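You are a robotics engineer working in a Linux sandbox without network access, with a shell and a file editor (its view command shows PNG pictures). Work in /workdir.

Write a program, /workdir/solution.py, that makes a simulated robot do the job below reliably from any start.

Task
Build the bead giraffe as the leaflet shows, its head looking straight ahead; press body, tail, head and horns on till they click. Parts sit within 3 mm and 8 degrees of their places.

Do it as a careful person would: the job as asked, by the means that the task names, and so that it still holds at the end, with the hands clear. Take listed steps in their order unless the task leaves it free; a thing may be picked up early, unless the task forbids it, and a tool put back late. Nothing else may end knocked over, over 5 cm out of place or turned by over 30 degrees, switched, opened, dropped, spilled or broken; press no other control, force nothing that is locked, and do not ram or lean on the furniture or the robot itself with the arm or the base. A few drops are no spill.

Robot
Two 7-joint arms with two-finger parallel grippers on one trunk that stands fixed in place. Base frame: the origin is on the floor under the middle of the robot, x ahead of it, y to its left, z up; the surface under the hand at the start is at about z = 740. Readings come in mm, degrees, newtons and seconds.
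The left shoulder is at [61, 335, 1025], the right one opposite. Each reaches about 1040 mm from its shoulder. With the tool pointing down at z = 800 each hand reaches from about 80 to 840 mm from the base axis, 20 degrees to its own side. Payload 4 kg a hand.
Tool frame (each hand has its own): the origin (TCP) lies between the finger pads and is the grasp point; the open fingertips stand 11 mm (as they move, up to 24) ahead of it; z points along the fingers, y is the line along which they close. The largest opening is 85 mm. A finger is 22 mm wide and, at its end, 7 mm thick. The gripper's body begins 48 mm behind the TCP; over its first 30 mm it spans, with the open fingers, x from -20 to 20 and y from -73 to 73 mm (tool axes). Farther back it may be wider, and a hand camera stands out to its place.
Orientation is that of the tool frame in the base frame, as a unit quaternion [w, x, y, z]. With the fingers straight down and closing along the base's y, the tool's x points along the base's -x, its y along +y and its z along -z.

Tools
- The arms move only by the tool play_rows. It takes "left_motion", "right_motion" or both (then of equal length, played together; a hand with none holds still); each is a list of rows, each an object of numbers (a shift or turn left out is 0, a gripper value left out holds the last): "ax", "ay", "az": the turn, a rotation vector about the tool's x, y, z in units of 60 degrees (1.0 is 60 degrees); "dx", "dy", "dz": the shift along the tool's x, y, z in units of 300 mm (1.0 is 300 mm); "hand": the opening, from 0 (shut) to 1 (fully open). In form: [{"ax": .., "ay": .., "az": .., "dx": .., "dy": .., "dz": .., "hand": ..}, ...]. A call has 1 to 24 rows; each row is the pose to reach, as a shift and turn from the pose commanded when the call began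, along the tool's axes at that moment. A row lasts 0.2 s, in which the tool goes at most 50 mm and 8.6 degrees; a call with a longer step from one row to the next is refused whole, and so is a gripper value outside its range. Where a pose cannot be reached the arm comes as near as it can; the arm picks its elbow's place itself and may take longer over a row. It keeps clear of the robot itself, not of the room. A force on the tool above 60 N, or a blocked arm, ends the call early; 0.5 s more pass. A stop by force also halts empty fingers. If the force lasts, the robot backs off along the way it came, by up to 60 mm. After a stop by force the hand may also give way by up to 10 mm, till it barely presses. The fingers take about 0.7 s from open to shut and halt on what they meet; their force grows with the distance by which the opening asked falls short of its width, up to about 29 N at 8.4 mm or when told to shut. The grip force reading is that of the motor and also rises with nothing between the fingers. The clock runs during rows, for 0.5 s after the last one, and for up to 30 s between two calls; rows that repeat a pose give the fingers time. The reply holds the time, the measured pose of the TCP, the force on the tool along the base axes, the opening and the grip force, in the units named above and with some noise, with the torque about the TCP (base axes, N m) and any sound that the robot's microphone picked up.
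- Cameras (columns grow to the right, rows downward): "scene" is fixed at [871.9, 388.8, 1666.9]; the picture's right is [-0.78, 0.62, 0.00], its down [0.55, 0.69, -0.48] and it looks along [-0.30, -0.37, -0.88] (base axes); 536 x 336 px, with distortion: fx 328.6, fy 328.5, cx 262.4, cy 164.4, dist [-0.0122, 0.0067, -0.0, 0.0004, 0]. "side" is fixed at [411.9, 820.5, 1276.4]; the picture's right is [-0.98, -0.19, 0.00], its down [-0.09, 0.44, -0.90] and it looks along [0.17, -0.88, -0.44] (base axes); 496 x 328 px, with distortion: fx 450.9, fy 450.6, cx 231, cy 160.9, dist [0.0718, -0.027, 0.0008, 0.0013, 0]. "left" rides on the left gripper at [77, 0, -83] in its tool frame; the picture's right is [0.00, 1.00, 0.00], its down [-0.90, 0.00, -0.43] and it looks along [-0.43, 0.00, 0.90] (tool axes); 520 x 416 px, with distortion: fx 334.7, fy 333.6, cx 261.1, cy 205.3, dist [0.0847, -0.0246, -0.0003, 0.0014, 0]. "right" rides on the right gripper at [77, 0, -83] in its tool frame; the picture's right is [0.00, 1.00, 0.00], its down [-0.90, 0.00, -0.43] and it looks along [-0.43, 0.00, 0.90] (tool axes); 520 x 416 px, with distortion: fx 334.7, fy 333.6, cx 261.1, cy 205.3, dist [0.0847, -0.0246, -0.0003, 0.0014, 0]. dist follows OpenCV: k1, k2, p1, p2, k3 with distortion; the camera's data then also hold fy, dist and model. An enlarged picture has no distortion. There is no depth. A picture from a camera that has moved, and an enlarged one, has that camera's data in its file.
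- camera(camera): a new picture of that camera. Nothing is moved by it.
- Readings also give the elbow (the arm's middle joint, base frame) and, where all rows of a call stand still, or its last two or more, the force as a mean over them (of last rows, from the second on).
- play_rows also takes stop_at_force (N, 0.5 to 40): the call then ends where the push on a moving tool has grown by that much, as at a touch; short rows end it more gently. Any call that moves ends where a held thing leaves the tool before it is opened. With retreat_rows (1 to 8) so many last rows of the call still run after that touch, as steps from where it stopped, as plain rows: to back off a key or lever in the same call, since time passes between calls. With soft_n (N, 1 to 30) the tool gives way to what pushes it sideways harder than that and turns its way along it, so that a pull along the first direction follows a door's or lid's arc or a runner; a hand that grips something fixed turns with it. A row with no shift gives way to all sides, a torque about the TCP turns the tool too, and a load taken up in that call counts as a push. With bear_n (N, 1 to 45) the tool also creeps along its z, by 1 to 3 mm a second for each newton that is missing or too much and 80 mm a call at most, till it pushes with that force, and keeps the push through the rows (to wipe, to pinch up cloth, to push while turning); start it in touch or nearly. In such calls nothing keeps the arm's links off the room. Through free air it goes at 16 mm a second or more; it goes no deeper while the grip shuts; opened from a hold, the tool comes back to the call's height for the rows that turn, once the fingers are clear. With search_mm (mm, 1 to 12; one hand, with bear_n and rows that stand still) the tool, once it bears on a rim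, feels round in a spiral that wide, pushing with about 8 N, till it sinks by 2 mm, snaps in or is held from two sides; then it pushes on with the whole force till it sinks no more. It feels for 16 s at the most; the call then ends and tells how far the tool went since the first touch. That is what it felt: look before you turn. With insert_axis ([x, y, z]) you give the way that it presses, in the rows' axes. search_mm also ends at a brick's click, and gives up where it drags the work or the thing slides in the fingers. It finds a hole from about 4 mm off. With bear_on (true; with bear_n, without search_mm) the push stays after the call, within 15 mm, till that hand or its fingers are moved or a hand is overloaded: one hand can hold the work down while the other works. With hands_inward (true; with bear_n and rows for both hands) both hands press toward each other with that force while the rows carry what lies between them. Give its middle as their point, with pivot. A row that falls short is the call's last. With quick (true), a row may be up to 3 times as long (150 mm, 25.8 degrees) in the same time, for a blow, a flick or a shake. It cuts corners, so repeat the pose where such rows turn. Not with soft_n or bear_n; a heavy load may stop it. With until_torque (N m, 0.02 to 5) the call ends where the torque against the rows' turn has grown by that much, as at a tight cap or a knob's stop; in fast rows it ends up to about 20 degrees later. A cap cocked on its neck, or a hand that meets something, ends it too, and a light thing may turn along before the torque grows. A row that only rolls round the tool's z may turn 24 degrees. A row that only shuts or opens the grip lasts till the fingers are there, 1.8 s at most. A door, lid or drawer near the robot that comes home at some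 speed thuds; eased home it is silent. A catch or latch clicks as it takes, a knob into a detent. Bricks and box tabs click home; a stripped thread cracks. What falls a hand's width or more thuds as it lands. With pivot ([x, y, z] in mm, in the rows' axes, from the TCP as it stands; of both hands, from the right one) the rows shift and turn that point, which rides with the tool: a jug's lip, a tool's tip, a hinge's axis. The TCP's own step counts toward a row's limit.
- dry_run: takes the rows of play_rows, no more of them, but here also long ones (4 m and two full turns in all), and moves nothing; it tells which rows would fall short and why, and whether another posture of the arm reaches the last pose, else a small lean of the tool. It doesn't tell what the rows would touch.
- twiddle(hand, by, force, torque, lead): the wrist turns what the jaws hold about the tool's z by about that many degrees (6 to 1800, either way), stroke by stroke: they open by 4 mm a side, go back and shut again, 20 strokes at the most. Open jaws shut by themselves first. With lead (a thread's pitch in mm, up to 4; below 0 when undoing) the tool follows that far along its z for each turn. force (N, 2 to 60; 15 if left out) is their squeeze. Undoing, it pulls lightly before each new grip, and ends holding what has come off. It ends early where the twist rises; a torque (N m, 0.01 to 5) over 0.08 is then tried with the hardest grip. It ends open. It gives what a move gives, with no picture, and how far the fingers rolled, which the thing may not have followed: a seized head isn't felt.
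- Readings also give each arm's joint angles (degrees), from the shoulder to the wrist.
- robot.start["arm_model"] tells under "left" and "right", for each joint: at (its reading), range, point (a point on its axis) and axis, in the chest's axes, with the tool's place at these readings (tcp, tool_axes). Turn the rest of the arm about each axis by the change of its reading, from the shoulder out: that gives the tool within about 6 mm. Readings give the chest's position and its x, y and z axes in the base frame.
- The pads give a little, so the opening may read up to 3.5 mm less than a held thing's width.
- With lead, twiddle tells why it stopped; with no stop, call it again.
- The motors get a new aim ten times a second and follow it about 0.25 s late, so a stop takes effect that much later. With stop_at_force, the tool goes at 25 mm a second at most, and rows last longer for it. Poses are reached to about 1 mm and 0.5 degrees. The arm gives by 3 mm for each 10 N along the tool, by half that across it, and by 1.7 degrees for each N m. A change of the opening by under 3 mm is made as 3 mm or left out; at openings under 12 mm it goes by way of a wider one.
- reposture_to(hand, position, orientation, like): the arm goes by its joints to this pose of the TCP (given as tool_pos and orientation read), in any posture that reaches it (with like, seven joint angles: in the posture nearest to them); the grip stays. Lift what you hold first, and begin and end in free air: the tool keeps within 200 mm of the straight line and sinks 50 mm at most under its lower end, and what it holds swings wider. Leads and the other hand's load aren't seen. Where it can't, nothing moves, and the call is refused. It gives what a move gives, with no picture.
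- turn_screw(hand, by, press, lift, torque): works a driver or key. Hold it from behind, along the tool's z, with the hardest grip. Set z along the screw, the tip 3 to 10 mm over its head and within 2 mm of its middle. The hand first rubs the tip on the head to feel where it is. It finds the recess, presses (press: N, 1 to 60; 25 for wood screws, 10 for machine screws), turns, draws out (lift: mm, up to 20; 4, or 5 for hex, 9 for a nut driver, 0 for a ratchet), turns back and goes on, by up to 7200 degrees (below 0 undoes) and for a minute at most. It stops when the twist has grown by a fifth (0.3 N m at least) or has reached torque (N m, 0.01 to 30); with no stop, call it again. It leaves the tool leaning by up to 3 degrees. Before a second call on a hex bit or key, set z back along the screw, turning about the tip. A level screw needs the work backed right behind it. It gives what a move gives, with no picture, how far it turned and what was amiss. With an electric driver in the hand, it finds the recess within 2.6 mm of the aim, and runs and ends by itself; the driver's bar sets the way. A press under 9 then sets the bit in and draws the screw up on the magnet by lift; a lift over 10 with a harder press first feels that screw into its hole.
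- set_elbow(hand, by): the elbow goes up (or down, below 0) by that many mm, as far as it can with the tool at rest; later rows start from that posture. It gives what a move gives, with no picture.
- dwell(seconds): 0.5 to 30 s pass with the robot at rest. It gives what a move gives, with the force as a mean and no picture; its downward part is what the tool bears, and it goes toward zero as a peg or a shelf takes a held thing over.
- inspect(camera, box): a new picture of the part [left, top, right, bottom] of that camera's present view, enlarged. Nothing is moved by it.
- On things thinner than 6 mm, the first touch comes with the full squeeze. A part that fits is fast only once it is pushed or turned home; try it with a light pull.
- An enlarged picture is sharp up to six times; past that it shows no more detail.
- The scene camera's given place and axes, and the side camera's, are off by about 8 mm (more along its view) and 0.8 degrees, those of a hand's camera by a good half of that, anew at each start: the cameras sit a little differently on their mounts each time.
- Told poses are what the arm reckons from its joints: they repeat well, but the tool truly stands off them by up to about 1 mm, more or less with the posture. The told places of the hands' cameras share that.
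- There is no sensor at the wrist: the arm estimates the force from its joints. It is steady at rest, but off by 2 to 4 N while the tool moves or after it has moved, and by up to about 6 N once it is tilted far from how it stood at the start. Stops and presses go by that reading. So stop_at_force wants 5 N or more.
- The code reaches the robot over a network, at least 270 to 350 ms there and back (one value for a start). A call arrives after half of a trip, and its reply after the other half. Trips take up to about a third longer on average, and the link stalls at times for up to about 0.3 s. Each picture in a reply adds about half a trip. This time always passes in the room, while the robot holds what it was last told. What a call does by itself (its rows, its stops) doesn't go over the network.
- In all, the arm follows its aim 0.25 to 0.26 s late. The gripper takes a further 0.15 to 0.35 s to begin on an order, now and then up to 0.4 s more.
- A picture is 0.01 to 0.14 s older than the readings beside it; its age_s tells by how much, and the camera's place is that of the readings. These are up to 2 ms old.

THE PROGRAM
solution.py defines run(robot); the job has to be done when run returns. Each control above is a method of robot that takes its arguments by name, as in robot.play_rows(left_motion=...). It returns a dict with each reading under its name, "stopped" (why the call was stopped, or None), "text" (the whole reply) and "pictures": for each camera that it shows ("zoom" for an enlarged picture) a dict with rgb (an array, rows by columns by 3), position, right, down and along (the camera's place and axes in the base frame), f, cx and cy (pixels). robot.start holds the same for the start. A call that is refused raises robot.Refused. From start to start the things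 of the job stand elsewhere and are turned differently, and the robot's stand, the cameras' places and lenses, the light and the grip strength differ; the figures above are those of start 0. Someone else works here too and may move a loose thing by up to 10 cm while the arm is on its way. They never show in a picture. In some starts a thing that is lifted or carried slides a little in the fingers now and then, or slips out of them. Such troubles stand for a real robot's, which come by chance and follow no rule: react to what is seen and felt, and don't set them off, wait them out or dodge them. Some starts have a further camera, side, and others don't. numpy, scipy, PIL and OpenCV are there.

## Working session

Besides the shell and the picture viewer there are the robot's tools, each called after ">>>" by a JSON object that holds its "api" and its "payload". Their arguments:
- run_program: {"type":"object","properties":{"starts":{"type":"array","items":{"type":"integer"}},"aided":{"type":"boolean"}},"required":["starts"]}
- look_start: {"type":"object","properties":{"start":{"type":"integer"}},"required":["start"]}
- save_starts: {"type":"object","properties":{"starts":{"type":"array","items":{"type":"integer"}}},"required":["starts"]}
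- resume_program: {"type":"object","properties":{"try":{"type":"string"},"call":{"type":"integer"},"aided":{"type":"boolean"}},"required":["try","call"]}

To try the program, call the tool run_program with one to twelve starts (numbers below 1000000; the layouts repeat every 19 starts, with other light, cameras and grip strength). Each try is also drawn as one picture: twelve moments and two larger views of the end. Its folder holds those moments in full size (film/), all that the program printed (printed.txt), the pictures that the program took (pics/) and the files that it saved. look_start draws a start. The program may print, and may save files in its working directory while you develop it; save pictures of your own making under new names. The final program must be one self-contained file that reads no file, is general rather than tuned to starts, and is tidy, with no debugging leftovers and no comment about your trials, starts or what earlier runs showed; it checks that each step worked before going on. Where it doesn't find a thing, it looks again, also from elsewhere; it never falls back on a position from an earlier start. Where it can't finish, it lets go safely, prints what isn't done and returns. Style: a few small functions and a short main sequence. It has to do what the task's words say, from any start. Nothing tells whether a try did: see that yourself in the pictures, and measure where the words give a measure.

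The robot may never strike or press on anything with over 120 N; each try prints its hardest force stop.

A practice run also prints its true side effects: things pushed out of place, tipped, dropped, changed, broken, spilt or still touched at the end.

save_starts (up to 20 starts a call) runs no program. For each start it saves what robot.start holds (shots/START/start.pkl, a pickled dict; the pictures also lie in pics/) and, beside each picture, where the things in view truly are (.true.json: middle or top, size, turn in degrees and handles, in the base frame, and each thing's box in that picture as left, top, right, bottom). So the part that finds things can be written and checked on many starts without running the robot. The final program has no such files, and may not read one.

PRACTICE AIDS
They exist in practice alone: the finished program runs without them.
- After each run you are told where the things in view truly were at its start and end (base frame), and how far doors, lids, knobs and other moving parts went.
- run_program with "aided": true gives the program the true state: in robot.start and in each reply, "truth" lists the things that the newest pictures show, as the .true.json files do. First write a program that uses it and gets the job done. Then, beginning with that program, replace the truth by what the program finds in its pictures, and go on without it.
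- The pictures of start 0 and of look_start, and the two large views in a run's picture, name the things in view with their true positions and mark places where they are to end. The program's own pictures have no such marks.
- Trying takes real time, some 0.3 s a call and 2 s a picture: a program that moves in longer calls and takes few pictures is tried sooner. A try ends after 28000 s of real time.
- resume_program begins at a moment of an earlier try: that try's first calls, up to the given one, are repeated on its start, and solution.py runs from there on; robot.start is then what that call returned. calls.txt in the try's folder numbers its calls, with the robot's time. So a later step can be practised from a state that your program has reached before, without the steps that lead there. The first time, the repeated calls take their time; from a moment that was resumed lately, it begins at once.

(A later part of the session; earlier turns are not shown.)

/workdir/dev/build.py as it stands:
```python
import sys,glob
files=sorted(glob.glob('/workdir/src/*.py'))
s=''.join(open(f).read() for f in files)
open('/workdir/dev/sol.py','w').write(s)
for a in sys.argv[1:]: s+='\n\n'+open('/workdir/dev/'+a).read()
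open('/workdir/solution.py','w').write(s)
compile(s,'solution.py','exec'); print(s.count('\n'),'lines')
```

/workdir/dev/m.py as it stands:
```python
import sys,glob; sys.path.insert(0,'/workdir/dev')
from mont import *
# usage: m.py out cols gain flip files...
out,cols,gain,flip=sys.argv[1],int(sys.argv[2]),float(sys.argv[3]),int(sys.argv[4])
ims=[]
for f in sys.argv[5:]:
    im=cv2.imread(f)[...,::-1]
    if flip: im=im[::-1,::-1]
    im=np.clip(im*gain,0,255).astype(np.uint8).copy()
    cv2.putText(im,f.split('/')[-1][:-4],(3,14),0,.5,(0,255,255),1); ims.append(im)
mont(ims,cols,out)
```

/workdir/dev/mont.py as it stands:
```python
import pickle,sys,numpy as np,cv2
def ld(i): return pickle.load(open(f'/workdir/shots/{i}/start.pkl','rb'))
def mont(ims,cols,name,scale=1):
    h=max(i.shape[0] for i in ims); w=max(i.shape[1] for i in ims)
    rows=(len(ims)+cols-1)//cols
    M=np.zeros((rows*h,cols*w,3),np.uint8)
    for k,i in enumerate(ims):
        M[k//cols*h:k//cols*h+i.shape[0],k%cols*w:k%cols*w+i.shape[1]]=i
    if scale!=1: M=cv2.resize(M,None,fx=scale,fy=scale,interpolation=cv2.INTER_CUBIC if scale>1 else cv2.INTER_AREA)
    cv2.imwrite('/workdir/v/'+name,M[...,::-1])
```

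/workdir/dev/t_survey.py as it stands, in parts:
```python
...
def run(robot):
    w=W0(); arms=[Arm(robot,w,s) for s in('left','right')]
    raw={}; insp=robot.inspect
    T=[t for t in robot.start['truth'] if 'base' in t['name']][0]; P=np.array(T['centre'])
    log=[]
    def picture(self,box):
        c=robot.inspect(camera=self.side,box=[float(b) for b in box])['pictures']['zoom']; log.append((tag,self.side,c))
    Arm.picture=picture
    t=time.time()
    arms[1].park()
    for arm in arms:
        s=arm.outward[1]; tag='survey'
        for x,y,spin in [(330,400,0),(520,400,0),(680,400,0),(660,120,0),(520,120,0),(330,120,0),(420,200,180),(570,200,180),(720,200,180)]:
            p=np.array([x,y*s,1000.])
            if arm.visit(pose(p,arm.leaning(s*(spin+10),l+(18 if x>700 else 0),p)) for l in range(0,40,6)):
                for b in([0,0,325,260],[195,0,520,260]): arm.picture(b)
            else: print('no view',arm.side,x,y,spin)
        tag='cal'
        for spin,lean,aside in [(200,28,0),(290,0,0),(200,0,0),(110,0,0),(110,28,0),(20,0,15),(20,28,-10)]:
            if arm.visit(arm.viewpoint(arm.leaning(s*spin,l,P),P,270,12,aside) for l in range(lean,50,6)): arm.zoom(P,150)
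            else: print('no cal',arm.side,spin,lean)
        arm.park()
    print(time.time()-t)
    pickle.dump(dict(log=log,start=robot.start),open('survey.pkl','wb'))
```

>>> {"api": "run_program", "payload": {"starts": [0], "aided": true}}

```text
start 0: the program ran to its end; ended at 88 s after 37 calls; force stops 0; side effects: none; picture: runs/011_start0/film.png
truly, at the start (base frame, mm): giraffe base middle [535.0, -45.0, 793.0], turned -90.0 degrees; hoof bead middle [395.0, 123.0, 748.0], turned 171.0 degrees; leg bead middle [627.0, 2.0, 768.0], turned 114.0 degrees; hoof bead middle [495.0, -144.0, 754.0], turned -121.0 degrees; leg bead middle [641.0, 53.0, 768.0], turned -108.0 degrees; hoof bead middle [292.0, 116.0, 748.0], turned 31.0 degrees; leg bead middle [609.0, 158.0, 768.0], turned 62.0 degrees; hoof bead middle [561.0, 106.0, 754.0], turned 99.0 degrees; leg bead middle [646.0, 171.0, 768.0], turned 0.0 degrees; neck bead middle [379.0, -2.0, 748.0], turned 77.0 degrees; neck bead middle [384.0, -176.0, 748.0], turned 68.0 degrees; neck bead middle [450.0, 21.0, 751.0], turned -37.0 degrees; neck bead middle [446.0, -127.0, 748.0], turned 168.0 degrees; neck bead middle [598.0, -168.0, 754.0], turned 118.0 degrees; neck bead middle [691.0, -263.0, 754.0], turned 69.0 degrees; giraffe body middle [713.0, 21.0, 773.0], turned -166.0 degrees
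truly, at the end (base frame, mm): giraffe base middle [521.0, -52.0, 793.0], turned -90.0 degrees; hoof bead middle [395.0, 123.0, 748.0], turned 171.0 degrees; leg bead middle [627.0, 2.0, 768.0], turned 114.0 degrees; hoof bead middle [495.0, -144.0, 754.0], turned -121.0 degrees; leg bead middle [641.0, 53.0, 768.0], turned -108.0 degrees; hoof bead middle [292.0, 116.0, 748.0], turned 31.0 degrees; leg bead middle [609.0, 158.0, 768.0], turned 62.0 degrees; hoof bead middle [552.0, -78.0, 774.0], turned 111.0 degrees; leg bead middle [646.0, 171.0, 768.0], turned 0.0 degrees; neck bead middle [379.0, -2.0, 748.0], turned 77.0 degrees; neck bead middle [384.0, -176.0, 748.0], turned 68.0 degrees; neck bead middle [450.0, 21.0, 751.0], turned -37.0 degrees; neck bead middle [446.0, -127.0, 748.0], turned 168.0 degrees; neck bead middle [598.0, -168.0, 754.0], turned 118.0 degrees; neck bead middle [691.0, -263.0, 754.0], turned 69.0 degrees; giraffe body middle [713.0, 21.0, 773.0], turned -166.0 degrees
6.4] F [2.1 2.8 1.8] open 19.6 | stopped in row 6 (left hand): the force on the tool changed by as much as was asked; the commanded pose now lies on the row's line, as far along as the tool got | left joints allow a turn about the tool's z of: [50.0, -340.0] / stopped in row 6 (left hand): the force on the tool changed by as much as was asked; the commanded pose now lies on the row's line, as far along as the tool got
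search t=52 [560.1 -75.4 863.2] F [2.2 3.8 8.2] open 19.6 | None | left joints allow a turn about the tool's z of: [50.0, -340.0] / the left tool went since the first touch: [5.2, 0.9, -3.1]
down (3, 0) t=57 [556.6 -78.6 863.6] F [0.2 1.3 2.6] open 19.6 | stopped in row 7 (left hand): the force on the tool changed by as much as was asked; the commanded pose now lies on the row's line, as far along as the tool got | left joints allow a turn about the tool's z of: [50.0, -340.0] / stopped in row 7 (left hand): the force on the tool changed by as much as was asked; the commanded pose now lies on the row's line, as far along as the tool got
search t=67 [557.2 -79.4 793.6] F [-0.7  1.8  2.6] open 19.6 | stopped in row 3 (left hand): it sank and bears again, or is held from two sides; the commanded pose is now the measured one | left joints allow a turn about the tool's z of: [60.0, -340.0] / the left tool went since the first touch: [0.7, -0.9, -69.9] / stopped in row 3 (left hand): it sank and bears again, or is held from two sides; the commanded pose is now the measured one
down (0, 3.5) t=73 [554.6 -74.5 851.7] F [1.5 2.1 0.2] open 19.6 | None | left joints allow a turn about the tool's z of: [50.0, -340.0]
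last t=79 [553.5 -78.4 841.7] F [1.  1.4 1.2] open 19.6 | None | left joints allow a turn about the tool's z of: [50.0, -340.0]
last t=84 [554.1 -78.  793.7] F [-1.   1.2  1.5] open 19.6 | stopped in row 17 (left hand): the force on the tool changed by as much as was asked; the commanded pose now lies on the row's line, as far along as the tool got | left joints allow a turn about the tool's z of: [60.0, -340.0] / stopped in row 17 (left hand): the force on the tool changed by as much as was asked; the commanded pose now lies on the row's line, as far along as the tool got
open t=85 [554.1 -78.1 793.6] F [-1.1  0.7  0.7] open 31.6 | None | left joints allow a turn about the tool's z of: [60.0, -340.0]
[([395.0, 123.0, 748.0], 171.0, 0), ([495.0, -144.0, 754.0], -121.0, 0), ([292.0, 116.0, 748.0], 31.0, 0), ([552.0, -78.0, 774.0], 111.0, 0)]
```

```bash
cd /workdir && cut -c1-330 runs/011_start0/printed.txt | head -8; ls runs/011_start0/pics; python3 dev/m.py a.png 3 1.3 0 runs/011_start0/pics/0*zoom.png
```

```text
grip t=13 [560.2 106.1 773.3] F [-0.6  1.9  1. ] open 20.8 | None | left joints allow a turn about the tool's z of: [60.0, -360.0]
dict_keys(['stopped', 'text', 'time', 'left_tool_pos', 'left_orientation', 'left_contact_force', 'left_mean force', 'left_moment', 'left_opening', 'left_grip_force', 'left_joint angles', 'left_elbow', 'right_tool_pos', 'right_orientation', 'right_contact_force', 'right_mean force', 'right_moment', 'right_opening', 'right_grip_fo
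down (0, 0) t=21 [554.1 -78.  851.8] F [0.  3.7 1.1] open 20.8 | None | left joints allow a turn about the tool's z of: [50.0, -340.0]
down (2, 0) t=26 [556.3 -78.  866.8] F [-0.3  1.3  2.7] open 20.8 | stopped in row 6 (left hand): the force on the tool changed by as much as was asked; the commanded pose now lies on the row's line, as far along as the tool got | left joints allow a turn about the tool's z of: [50.0, -340.0] / stopped in row 6 (left hand): the 
search t=30 [555.9 -78.1 860.4] F [0.7 2.1 2.6] open 19.6 | stopped in row 3 (left hand): it sank and bears again, or is held from two sides; the commanded pose is now the measured one | left joints allow a turn about the tool's z of: [50.0, -340.0] / the left tool went since the first touch: [-0.4, 0.1, -6.5] / stopped in row 3
down (0, 2) t=35 [554.8 -75.8 866.4] F [2.1 2.8 1.8] open 19.6 | stopped in row 6 (left hand): the force on the tool changed by as much as was asked; the commanded pose now lies on the row's line, as far along as the tool got | left joints allow a turn about the tool's z of: [50.0, -340.0] / stopped in row 6 (left hand): the for
search t=52 [560.1 -75.4 863.2] F [2.2 3.8 8.2] open 19.6 | None | left joints allow a turn about the tool's z of: [50.0, -340.0] / the left tool went since the first touch: [5.2, 0.9, -3.1]
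down (3, 0) t=57 [556.6 -78.6 863.6] F [0.2 1.3 2.6] open 19.6 | stopped in row 7 (left hand): the force on the tool changed by as much as was asked; the commanded pose now lies on the row's line, as far along as the tool got | left joints allow a turn about the tool's z of: [50.0, -340.0] / stopped in row 7 (left hand): the for
000_left.json
000_left.png
000_right.json
000_right.png
000_scene.json
000_scene.png
000_side.json
000_side.png
011_zoom.json
011_zoom.png
015_zoom.json
015_zoom.png
022_zoom.json
022_zoom.png
029_zoom.json
029_zoom.png
036_zoom.json
036_zoom.png
041_zoom.json
041_zoom.png
049_zoom.json
049_zoom.png
```

View /workdir/v/a.png

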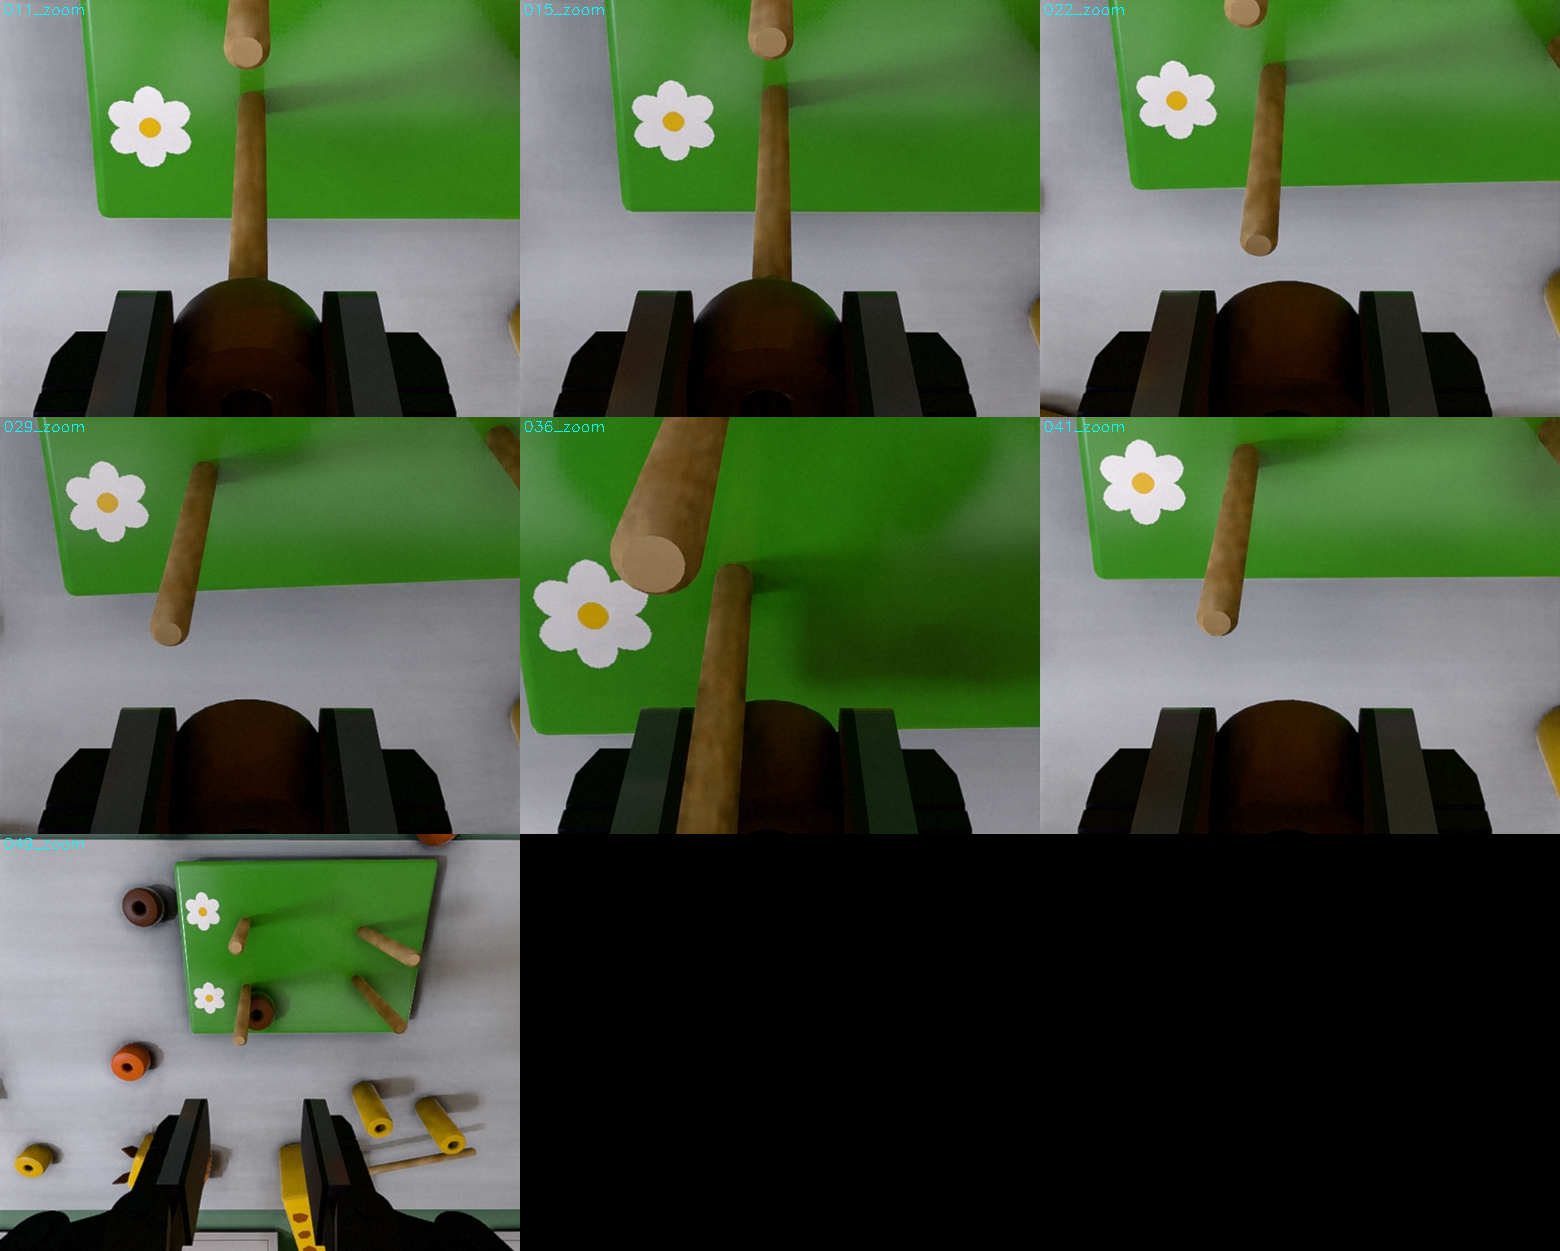

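```bash
cd /workdir
sed -i 's/^    print(time.time()-t)$//' dev/t_survey.py && python3 dev/build.py t_survey.py
```

```text
518 lines
```

>>> {"api": "run_program", "payload": {"starts": [0,1,2,3,4,5,6,7,8,9], "aided": true}}

```text
start 0: the program ran to its end; ended at 159 s after 122 calls; force stops 0; side effects: none; picture: runs/012_start0/film.png
truly, at the start (base frame, mm): giraffe base middle [535.0, -45.0, 793.0], turned -90.0 degrees; hoof bead middle [395.0, 123.0, 748.0], turned 171.0 degrees; leg bead middle [627.0, 2.0, 768.0], turned 114.0 degrees; hoof bead middle [495.0, -144.0, 754.0], turned -121.0 degrees; leg bead middle [641.0, 53.0, 768.0], turned -108.0 degrees; hoof bead middle [292.0, 116.0, 748.0], turned 31.0 degrees; leg bead middle [609.0, 158.0, 768.0], turned 62.0 degrees; hoof bead middle [561.0, 106.0, 754.0], turned 99.0 degrees; leg bead middle [646.0, 171.0, 768.0], turned 0.0 degrees; neck bead middle [379.0, -2.0, 748.0], turned 77.0 degrees; neck bead middle [384.0, -176.0, 748.0], turned 68.0 degrees; neck bead middle [450.0, 21.0, 751.0], turned -37.0 degrees; neck bead middle [446.0, -127.0, 748.0], turned 168.0 degrees; neck bead middle [598.0, -168.0, 754.0], turned 118.0 degrees; neck bead middle [691.0, -263.0, 754.0], turned 69.0 degrees; giraffe body middle [713.0, 21.0, 773.0], turned -166.0 degrees
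truly, at the end (base frame, mm): giraffe base middle [535.0, -45.0, 793.0], turned -90.0 degrees; hoof bead middle [395.0, 123.0, 748.0], turned 171.0 degrees; leg bead middle [627.0, 2.0, 768.0], turned 114.0 degrees; hoof bead middle [495.0, -144.0, 754.0], turned -121.0 degrees; leg bead middle [641.0, 53.0, 768.0], turned -108.0 degrees; hoof bead middle [292.0, 116.0, 748.0], turned 31.0 degrees; leg bead middle [609.0, 158.0, 768.0], turned 62.0 degrees; hoof bead middle [561.0, 106.0, 754.0], turned 99.0 degrees; leg bead middle [646.0, 171.0, 768.0], turned 0.0 degrees; neck bead middle [379.0, -2.0, 748.0], turned 77.0 degrees; neck bead middle [384.0, -176.0, 748.0], turned 68.0 degrees; neck bead middle [450.0, 21.0, 751.0], turned -37.0 degrees; neck bead middle [446.0, -127.0, 748.0], turned 168.0 degrees; neck bead middle [598.0, -168.0, 754.0], turned 118.0 degrees; neck bead middle [691.0, -263.0, 754.0], turned 69.0 degrees; giraffe body middle [713.0, 21.0, 773.0], turned -166.0 degrees

start 1: the program ran to its end; ended at 163 s after 120 calls; force stops 0; side effects: none; picture: runs/012_start1/film.png
truly, at the start (base frame, mm): giraffe base middle [432.0, -129.0, 791.0], turned -86.0 degrees; hoof bead middle [503.0, -3.0, 754.0], turned -144.0 degrees; leg bead middle [736.0, -21.0, 768.0], turned 139.0 degrees; hoof bead middle [560.0, 18.0, 754.0], turned 24.0 degrees; leg bead middle [614.0, -64.0, 768.0], turned 172.0 degrees; hoof bead middle [345.0, 84.0, 748.0], turned 26.0 degrees; leg bead middle [637.0, 49.0, 768.0], turned -15.0 degrees; hoof bead middle [528.0, 128.0, 754.0], turned 56.0 degrees; leg bead middle [689.0, -134.0, 768.0], turned 162.0 degrees; neck bead middle [462.0, 74.0, 754.0], turned -162.0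 degrees; neck bead middle [399.0, -280.0, 748.0], turned 139.0 degrees; neck bead middle [556.0, -230.0, 754.0], turned -90.0 degrees; neck bead middle [556.0, -288.0, 754.0], turned -90.0 degrees; neck bead middle [726.0, -80.0, 754.0], turned -125.0 degrees; neck bead middle [681.0, -268.0, 754.0], turned 10.0 degrees; giraffe body middle [579.0, -136.0, 773.0], turned -104.0 degrees
truly, at the end (base frame, mm): giraffe base middle [432.0, -129.0, 791.0], turned -86.0 degrees; hoof bead middle [503.0, -3.0, 754.0], turned -144.0 degrees; leg bead middle [736.0, -21.0, 768.0], turned 139.0 degrees; hoof bead middle [560.0, 18.0, 754.0], turned 24.0 degrees; leg bead middle [614.0, -64.0, 768.0], turned 172.0 degrees; hoof bead middle [345.0, 84.0, 748.0], turned 26.0 degrees; leg bead middle [637.0, 49.0, 768.0], turned -15.0 degrees; hoof bead middle [528.0, 128.0, 754.0], turned 56.0 degrees; leg bead middle [689.0, -134.0, 768.0], turned 162.0 degrees; neck bead middle [462.0, 74.0, 754.0], turned -162.0 degrees; neck bead middle [399.0, -280.0, 748.0], turned 139.0 degrees; neck bead middle [556.0, -230.0, 754.0], turned -90.0 degrees; neck bead middle [556.0, -288.0, 754.0], turned -90.0 degrees; neck bead middle [726.0, -80.0, 754.0], turned -125.0 degrees; neck bead middle [681.0, -268.0, 754.0], turned 10.0 degrees; giraffe body middle [579.0, -136.0, 773.0], turned -104.0 degrees
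no cal left 20 28
no cal right 200 28
no cal right 110 28

start 2: the program ran to its end; ended at 156 s after 122 calls; force stops 0; side effects: none; picture: runs/012_start2/film.png
truly, at the start (base frame, mm): giraffe base middle [585.0, -45.0, 793.0], turned -90.0 degrees; hoof bead middle [349.0, 41.0, 748.0], turned 152.0 degrees; leg bead middle [675.0, 150.0, 768.0], turned 167.0 degrees; hoof bead middle [497.0, 25.0, 748.0], turned -62.0 degrees; leg bead middle [837.0, 100.0, 761.0], turned -159.0 degrees; hoof bead middle [609.0, 140.0, 754.0], turned -148.0 degrees; leg bead middle [769.0, 158.0, 768.0], turned 150.0 degrees; hoof bead middle [400.0, -5.0, 748.0], turned 79.0 degrees; leg bead middle [666.0, 90.0, 768.0], turned 93.0 degrees; neck bead middle [569.0, -179.0, 754.0], turned 32.0 degrees; neck bead middle [501.0, -291.0, 751.0], turned -69.0 degrees; neck bead middle [500.0, -41.0, 751.0], turned -63.0 degrees; neck bead middle [529.0, 68.0, 754.0], turned 10.0 degrees; neck bead middle [666.0, -216.0, 754.0], turned 170.0 degrees; neck bead middle [826.0, -172.0, 751.0], turned 83.0 degrees; giraffe body middle [744.0, 16.0, 773.0], turned -150.0 degrees
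truly, at the end (base frame, mm): giraffe base middle [585.0, -45.0, 793.0], turned -90.0 degrees; hoof bead middle [349.0, 41.0, 748.0], turned 152.0 degrees; leg bead middle [675.0, 150.0, 768.0], turned 167.0 degrees; hoof bead middle [497.0, 25.0, 748.0], turned -62.0 degrees; leg bead middle [837.0, 100.0, 761.0], turned -159.0 degrees; hoof bead middle [609.0, 140.0, 754.0], turned -148.0 degrees; leg bead middle [769.0, 158.0, 768.0], turned 150.0 degrees; hoof bead middle [400.0, -5.0, 748.0], turned 79.0 degrees; leg bead middle [666.0, 90.0, 768.0], turned 93.0 degrees; neck bead middle [569.0, -179.0, 754.0], turned 32.0 degrees; neck bead middle [501.0, -291.0, 751.0], turned -69.0 degrees; neck bead middle [500.0, -41.0, 751.0], turned -63.0 degrees; neck bead middle [529.0, 68.0, 754.0], turned 10.0 degrees; neck bead middle [666.0, -216.0, 754.0], turned 170.0 degrees; neck bead middle [826.0, -172.0, 751.0], turned 83.0 degrees; giraffe body middle [744.0, 16.0, 773.0], turned -150.0 degrees

start 3: the program ran to its end; ended at 157 s after 122 calls; force stops 0; side effects: none; picture: runs/012_start3/film.png
truly, at the start (base frame, mm): giraffe base middle [532.0, -15.0, 793.0], turned -174.0 degrees; hoof bead middle [588.0, 114.0, 754.0], turned 43.0 degrees; leg bead middle [733.0, 23.0, 768.0], turned -33.0 degrees; hoof bead middle [538.0, 125.0, 754.0], turned -70.0 degrees; leg bead middle [641.0, 32.0, 768.0], turned 73.0 degrees; hoof bead middle [592.0, -130.0, 754.0], turned 179.0 degrees; leg bead middle [780.0, 149.0, 768.0], turned -59.0 degrees; hoof bead middle [496.0, 120.0, 748.0], turned -162.0 degrees; leg bead middle [831.0, 14.0, 755.0], turned -131.0 degrees; neck bead middle [522.0, -167.0, 754.0], turned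 1.0 degrees; neck bead middle [620.0, -239.0, 754.0], turned -55.0 degrees; neck bead middle [452.0, -259.0, 748.0], turned 73.0 degrees; neck bead middle [502.0, -101.0, 751.0], turned 30.0 degrees; neck bead middle [647.0, -163.0, 754.0], turned 5.0 degrees; neck bead middle [779.0, -223.0, 754.0], turned 90.0 degrees; giraffe body middle [741.0, -22.0, 773.0], turned -130.0 degrees
truly, at the end (base frame, mm): giraffe base middle [532.0, -15.0, 793.0], turned -174.0 degrees; hoof bead middle [588.0, 114.0, 754.0], turned 43.0 degrees; leg bead middle [733.0, 23.0, 768.0], turned -33.0 degrees; hoof bead middle [538.0, 125.0, 754.0], turned -70.0 degrees; leg bead middle [641.0, 32.0, 768.0], turned 73.0 degrees; hoof bead middle [592.0, -130.0, 754.0], turned 179.0 degrees; leg bead middle [780.0, 149.0, 768.0], turned -59.0 degrees; hoof bead middle [496.0, 120.0, 748.0], turned -162.0 degrees; leg bead middle [831.0, 14.0, 755.0], turned -131.0 degrees; neck bead middle [522.0, -167.0, 754.0], turned 1.0 degrees; neck bead middle [620.0, -239.0, 754.0], turned -55.0 degrees; neck bead middle [452.0, -259.0, 748.0], turned 73.0 degrees; neck bead middle [502.0, -101.0, 751.0], turned 30.0 degrees; neck bead middle [647.0, -163.0, 754.0], turned 5.0 degrees; neck bead middle [779.0, -223.0, 754.0], turned 90.0 degrees; giraffe body middle [741.0, -22.0, 773.0], turned -130.0 degrees

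start 4: the program ran to its end; ended at 201 s after 202 calls; force stops 0; side effects: none; picture: runs/012_start4/film.png
truly, at the start (base frame, mm): giraffe base middle [462.0, 98.0, 791.0], turned 36.0 degrees; hoof bead middle [576.0, 35.0, 754.0], turned -68.0 degrees; leg bead middle [782.0, 84.0, 768.0], turned -101.0 degrees; hoof bead middle [476.0, 270.0, 748.0], turned 53.0 degrees; leg bead middle [799.0, 310.0, 768.0], turned 42.0 degrees; hoof bead middle [583.0, 133.0, 754.0], turned 143.0 degrees; leg bead middle [783.0, 268.0, 768.0], turned -64.0 degrees; hoof bead middle [597.0, 341.0, 754.0], turned 176.0 degrees; leg bead middle [633.0, 224.0, 768.0], turned -76.0 degrees; neck bead middle [560.0, 234.0, 754.0], turned 173.0 degrees; neck bead middle [363.0, -43.0, 748.0], turned -12.0 degrees; neck bead middle [501.0, -12.0, 751.0], turned -169.0 degrees; neck bead middle [615.0, 39.0, 754.0], turned -94.0 degrees; neck bead middle [734.0, 257.0, 754.0], turned 167.0 degrees; neck bead middle [672.0, 159.0, 754.0], turned 177.0 degrees; giraffe body middle [764.0, 165.0, 773.0], turned -178.0 degrees
truly, at the end (base frame, mm): giraffe base middle [462.0, 98.0, 791.0], turned 36.0 degrees; hoof bead middle [576.0, 35.0, 754.0], turned -68.0 degrees; leg bead middle [782.0, 84.0, 768.0], turned -101.0 degrees; hoof bead middle [476.0, 270.0, 748.0], turned 53.0 degrees; leg bead middle [799.0, 310.0, 768.0], turned 42.0 degrees; hoof bead middle [583.0, 133.0, 754.0], turned 143.0 degrees; leg bead middle [783.0, 268.0, 768.0], turned -64.0 degrees; hoof bead middle [597.0, 341.0, 754.0], turned 176.0 degrees; leg bead middle [633.0, 224.0, 768.0], turned -76.0 degrees; neck bead middle [560.0, 234.0, 754.0], turned 173.0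 degrees; neck bead middle [363.0, -43.0, 748.0], turned -12.0 degrees; neck bead middle [501.0, -12.0, 751.0], turned -169.0 degrees; neck bead middle [615.0, 39.0, 754.0], turned -94.0 degrees; neck bead middle [734.0, 257.0, 754.0], turned 167.0 degrees; neck bead middle [672.0, 159.0, 754.0], turned 177.0 degrees; giraffe body middle [764.0, 165.0, 773.0], turned -178.0 degrees
no cal left 20 28

start 5: the program ran to its end; ended at 158 s after 115 calls; force stops 0; side effects: none; picture: runs/012_start5/film.png
truly, at the start (base frame, mm): giraffe base middle [414.0, 73.0, 790.0], turned 90.0 degrees; hoof bead middle [523.0, 45.0, 754.0], turned 22.0 degrees; leg bead middle [742.0, -122.0, 768.0], turned -98.0 degrees; hoof bead middle [447.0, -117.0, 748.0], turned 147.0 degrees; leg bead middle [733.0, 42.0, 768.0], turned -11.0 degrees; hoof bead middle [491.0, -218.0, 754.0], turned -108.0 degrees; leg bead middle [715.0, 77.0, 768.0], turned -167.0 degrees; hoof bead middle [500.0, 2.0, 754.0], turned -40.0 degrees; leg bead middle [751.0, 128.0, 768.0], turned -40.0 degrees; neck bead middle [536.0, -179.0, 754.0], turned 53.0 degrees; neck bead middle [416.0, -69.0, 748.0], turned -102.0 degrees; neck bead middle [574.0, 22.0, 754.0], turned -46.0 degrees; neck bead middle [474.0, -64.0, 754.0], turned -30.0 degrees; neck bead middle [669.0, -179.0, 754.0], turned -132.0 degrees; neck bead middle [751.0, -246.0, 754.0], turned -145.0 degrees; giraffe body middle [634.0, -68.0, 773.0], turned -25.0 degrees
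truly, at the end (base frame, mm): giraffe base middle [414.0, 73.0, 790.0], turned 90.0 degrees; hoof bead middle [523.0, 45.0, 754.0], turned 22.0 degrees; leg bead middle [742.0, -122.0, 768.0], turned -98.0 degrees; hoof bead middle [447.0, -117.0, 748.0], turned 147.0 degrees; leg bead middle [733.0, 42.0, 768.0], turned -11.0 degrees; hoof bead middle [491.0, -218.0, 754.0], turned -108.0 degrees; leg bead middle [715.0, 77.0, 768.0], turned -167.0 degrees; hoof bead middle [500.0, 2.0, 754.0], turned -40.0 degrees; leg bead middle [751.0, 128.0, 768.0], turned -40.0 degrees; neck bead middle [536.0, -179.0, 754.0], turned 53.0 degrees; neck bead middle [416.0, -69.0, 748.0], turned -102.0 degrees; neck bead middle [574.0, 22.0, 754.0], turned -46.0 degrees; neck bead middle [474.0, -64.0, 754.0], turned -30.0 degrees; neck bead middle [669.0, -179.0, 754.0], turned -132.0 degrees; neck bead middle [751.0, -246.0, 754.0], turned -145.0 degrees; giraffe body middle [634.0, -68.0, 773.0], turned -25.0 degrees
no cal left 200 28
no cal left 110 28
no cal left 20 28

start 6: the program ran to its end; ended at 162 s after 122 calls; force stops 0; side effects: none; picture: runs/012_start6/film.png
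truly, at the start (base frame, mm): giraffe base middle [635.0, -45.0, 793.0], turned -90.0 degrees; hoof bead middle [534.0, -144.0, 748.0], turned 114.0 degrees; leg bead middle [795.0, -137.0, 768.0], turned -69.0 degrees; hoof bead middle [497.0, -29.0, 748.0], turned 108.0 degrees; leg bead middle [739.0, 94.0, 768.0], turned 121.0 degrees; hoof bead middle [672.0, -178.0, 754.0], turned 85.0 degrees; leg bead middle [859.0, 126.0, 768.0], turned -164.0 degrees; hoof bead middle [545.0, 27.0, 750.0], turned 100.0 degrees; leg bead middle [716.0, 52.0, 768.0], turned -122.0 degrees; neck bead middle [640.0, 53.0, 754.0], turned -84.0 degrees; neck bead middle [427.0, -157.0, 748.0], turned 138.0 degrees; neck bead middle [591.0, -154.0, 754.0], turned 31.0 degrees; neck bead middle [612.0, -229.0, 754.0], turned 113.0 degrees; neck bead middle [753.0, -144.0, 754.0], turned -106.0 degrees; neck bead middle [767.0, -237.0, 754.0], turned 35.0 degrees; giraffe body middle [807.0, -37.0, 773.0], turned 138.0 degrees
truly, at the end (base frame, mm): giraffe base middle [635.0, -45.0, 793.0], turned -90.0 degrees; hoof bead middle [534.0, -144.0, 748.0], turned 114.0 degrees; leg bead middle [795.0, -137.0, 768.0], turned -69.0 degrees; hoof bead middle [497.0, -29.0, 748.0], turned 108.0 degrees; leg bead middle [739.0, 94.0, 768.0], turned 121.0 degrees; hoof bead middle [672.0, -178.0, 754.0], turned 85.0 degrees; leg bead middle [859.0, 126.0, 768.0], turned -164.0 degrees; hoof bead middle [545.0, 27.0, 750.0], turned 100.0 degrees; leg bead middle [716.0, 52.0, 768.0], turned -122.0 degrees; neck bead middle [640.0, 53.0, 754.0], turned -84.0 degrees; neck bead middle [427.0, -157.0, 748.0], turned 138.0 degrees; neck bead middle [591.0, -154.0, 754.0], turned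 31.0 degrees; neck bead middle [612.0, -229.0, 754.0], turned 113.0 degrees; neck bead middle [753.0, -144.0, 754.0], turned -106.0 degrees; neck bead middle [767.0, -237.0, 754.0], turned 35.0 degrees; giraffe body middle [807.0, -37.0, 773.0], turned 138.0 degrees

start 7: the program ran to its end; ended at 160 s after 122 calls; force stops 0; side effects: none; picture: runs/012_start7/film.png
truly, at the start (base frame, mm): giraffe base middle [585.0, 5.0, 793.0], turned -90.0 degrees; hoof bead middle [563.0, 224.0, 754.0], turned 38.0 degrees; leg bead middle [833.0, 5.0, 748.0], turned 93.0 degrees; hoof bead middle [378.0, 65.0, 748.0], turned -164.0 degrees; leg bead middle [753.0, 107.0, 768.0], turned -64.0 degrees; hoof bead middle [603.0, 203.0, 754.0], turned -86.0 degrees; leg bead middle [664.0, 107.0, 768.0], turned 160.0 degrees; hoof bead middle [531.0, -91.0, 754.0], turned -98.0 degrees; leg bead middle [675.0, 5.0, 768.0], turned 51.0 degrees; neck bead middle [436.0, 10.0, 748.0], turned 27.0 degrees; neck bead middle [437.0, 59.0, 748.0], turned 115.0 degrees; neck bead middle [553.0, 161.0, 754.0], turned 116.0 degrees; neck bead middle [466.0, -38.0, 748.0], turned -172.0 degrees; neck bead middle [730.0, -123.0, 754.0], turned 111.0 degrees; neck bead middle [791.0, -80.0, 754.0], turned 71.0 degrees; giraffe body middle [749.0, 71.0, 773.0], turned -151.0 degrees
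truly, at the end (base frame, mm): giraffe base middle [585.0, 5.0, 793.0], turned -90.0 degrees; hoof bead middle [563.0, 224.0, 754.0], turned 38.0 degrees; hoof bead middle [378.0, 65.0, 748.0], turned -164.0 degrees; leg bead middle [753.0, 107.0, 768.0], turned -64.0 degrees; hoof bead middle [603.0, 203.0, 754.0], turned -86.0 degrees; leg bead middle [664.0, 107.0, 768.0], turned 160.0 degrees; hoof bead middle [531.0, -91.0, 754.0], turned -98.0 degrees; leg bead middle [675.0, 5.0, 768.0], turned 51.0 degrees; neck bead middle [436.0, 10.0, 748.0], turned 27.0 degrees; neck bead middle [437.0, 59.0, 748.0], turned 115.0 degrees; neck bead middle [553.0, 161.0, 754.0], turned 116.0 degrees; neck bead middle [466.0, -38.0, 748.0], turned -172.0 degrees; neck bead middle [730.0, -123.0, 754.0], turned 111.0 degrees; neck bead middle [791.0, -80.0, 754.0], turned 71.0 degrees; giraffe body middle [749.0, 71.0, 773.0], turned -151.0 degrees; giraffe head middle [732.0, -50.0, 760.0], turned -88.0 degrees

start 8: the program ran to its end; ended at 170 s after 132 calls; force stops 0; side effects: none; picture: runs/012_start8/film.png
truly, at the start (base frame, mm): giraffe base middle [585.0, -95.0, 793.0], turned -90.0 degrees; hoof bead middle [574.0, -190.0, 754.0], turned 178.0 degrees; leg bead middle [672.0, 75.0, 768.0], turned -1.0 degrees; hoof bead middle [358.0, 51.0, 748.0], turned -137.0 degrees; leg bead middle [682.0, -74.0, 768.0], turned -89.0 degrees; hoof bead middle [494.0, 85.0, 750.0], turned 82.0 degrees; leg bead middle [834.0, 44.0, 761.0], turned -58.0 degrees; hoof bead middle [618.0, 131.0, 754.0], turned -69.0 degrees; leg bead middle [808.0, -143.0, 768.0], turned -110.0 degrees; neck bead middle [457.0, -109.0, 748.0], turned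 162.0 degrees; neck bead middle [503.0, -303.0, 751.0], turned -13.0 degrees; neck bead middle [447.0, -61.0, 748.0], turned -53.0 degrees; neck bead middle [396.0, -191.0, 748.0], turned 146.0 degrees; neck bead middle [634.0, 2.0, 754.0], turned 88.0 degrees; neck bead middle [650.0, -270.0, 754.0], turned -177.0 degrees; giraffe body middle [752.0, -20.0, 773.0], turned -158.0 degrees
truly, at the end (base frame, mm): giraffe base middle [585.0, -95.0, 793.0], turned -90.0 degrees; hoof bead middle [574.0, -190.0, 754.0], turned 178.0 degrees; leg bead middle [672.0, 75.0, 768.0], turned -1.0 degrees; hoof bead middle [358.0, 51.0, 748.0], turned -137.0 degrees; leg bead middle [682.0, -74.0, 768.0], turned -89.0 degrees; hoof bead middle [494.0, 85.0, 750.0], turned 82.0 degrees; leg bead middle [834.0, 44.0, 761.0], turned -58.0 degrees; hoof bead middle [618.0, 131.0, 754.0], turned -69.0 degrees; leg bead middle [808.0, -143.0, 768.0], turned -110.0 degrees; neck bead middle [457.0, -109.0, 748.0], turned 162.0 degrees; neck bead middle [503.0, -303.0, 751.0], turned -13.0 degrees; neck bead middle [447.0, -61.0, 748.0], turned -53.0 degrees; neck bead middle [396.0, -191.0, 748.0], turned 146.0 degrees; neck bead middle [634.0, 2.0, 754.0], turned 88.0 degrees; neck bead middle [650.0, -270.0, 754.0], turned -177.0 degrees; giraffe body middle [752.0, -20.0, 773.0], turned -158.0 degrees

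start 9: the program ran to its end; ended at 168 s after 122 calls; force stops 0; side effects: none; picture: runs/012_start9/film.png
truly, at the start (base frame, mm): giraffe base middle [535.0, 105.0, 793.0], turned -90.0 degrees; hoof bead middle [446.0, 348.0, 748.0], turned 9.0 degrees; leg bead middle [751.0, 284.0, 768.0], turned -10.0 degrees; hoof bead middle [371.0, 100.0, 748.0], turned 11.0 degrees; leg bead middle [615.0, 86.0, 768.0], turned 152.0 degrees; hoof bead middle [341.0, 289.0, 748.0], turned 62.0 degrees; leg bead middle [604.0, 293.0, 768.0], turned -165.0 degrees; hoof bead middle [427.0, 121.0, 748.0], turned -119.0 degrees; leg bead middle [655.0, 220.0, 768.0], turned -63.0 degrees; neck bead middle [538.0, 209.0, 754.0], turned 53.0 degrees; neck bead middle [447.0, -103.0, 748.0], turned 167.0 degrees; neck bead middle [418.0, 2.0, 748.0], turned -29.0 degrees; neck bead middle [362.0, -78.0, 748.0], turned -164.0 degrees; neck bead middle [750.0, 198.0, 754.0], turned -98.0 degrees; neck bead middle [587.0, 228.0, 754.0], turned 131.0 degrees; giraffe body middle [704.0, 114.0, 773.0], turned 89.0 degrees
truly, at the end (base frame, mm): giraffe base middle [535.0, 105.0, 793.0], turned -90.0 degrees; hoof bead middle [446.0, 348.0, 748.0], turned 9.0 degrees; leg bead middle [751.0, 284.0, 768.0], turned -10.0 degrees; hoof bead middle [371.0, 100.0, 748.0], turned 11.0 degrees; leg bead middle [615.0, 86.0, 768.0], turned 152.0 degrees; hoof bead middle [341.0, 289.0, 748.0], turned 62.0 degrees; leg bead middle [604.0, 293.0, 768.0], turned -165.0 degrees; hoof bead middle [427.0, 121.0, 748.0], turned -119.0 degrees; leg bead middle [655.0, 220.0, 768.0], turned -63.0 degrees; neck bead middle [538.0, 209.0, 754.0], turned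 53.0 degrees; neck bead middle [447.0, -103.0, 748.0], turned 167.0 degrees; neck bead middle [418.0, 2.0, 748.0], turned -29.0 degrees; neck bead middle [362.0, -78.0, 748.0], turned -164.0 degrees; neck bead middle [750.0, 198.0, 754.0], turned -98.0 degrees; neck bead middle [587.0, 228.0, 754.0], turned 131.0 degrees; giraffe body middle [704.0, 114.0, 773.0], turned 89.0 degrees
```

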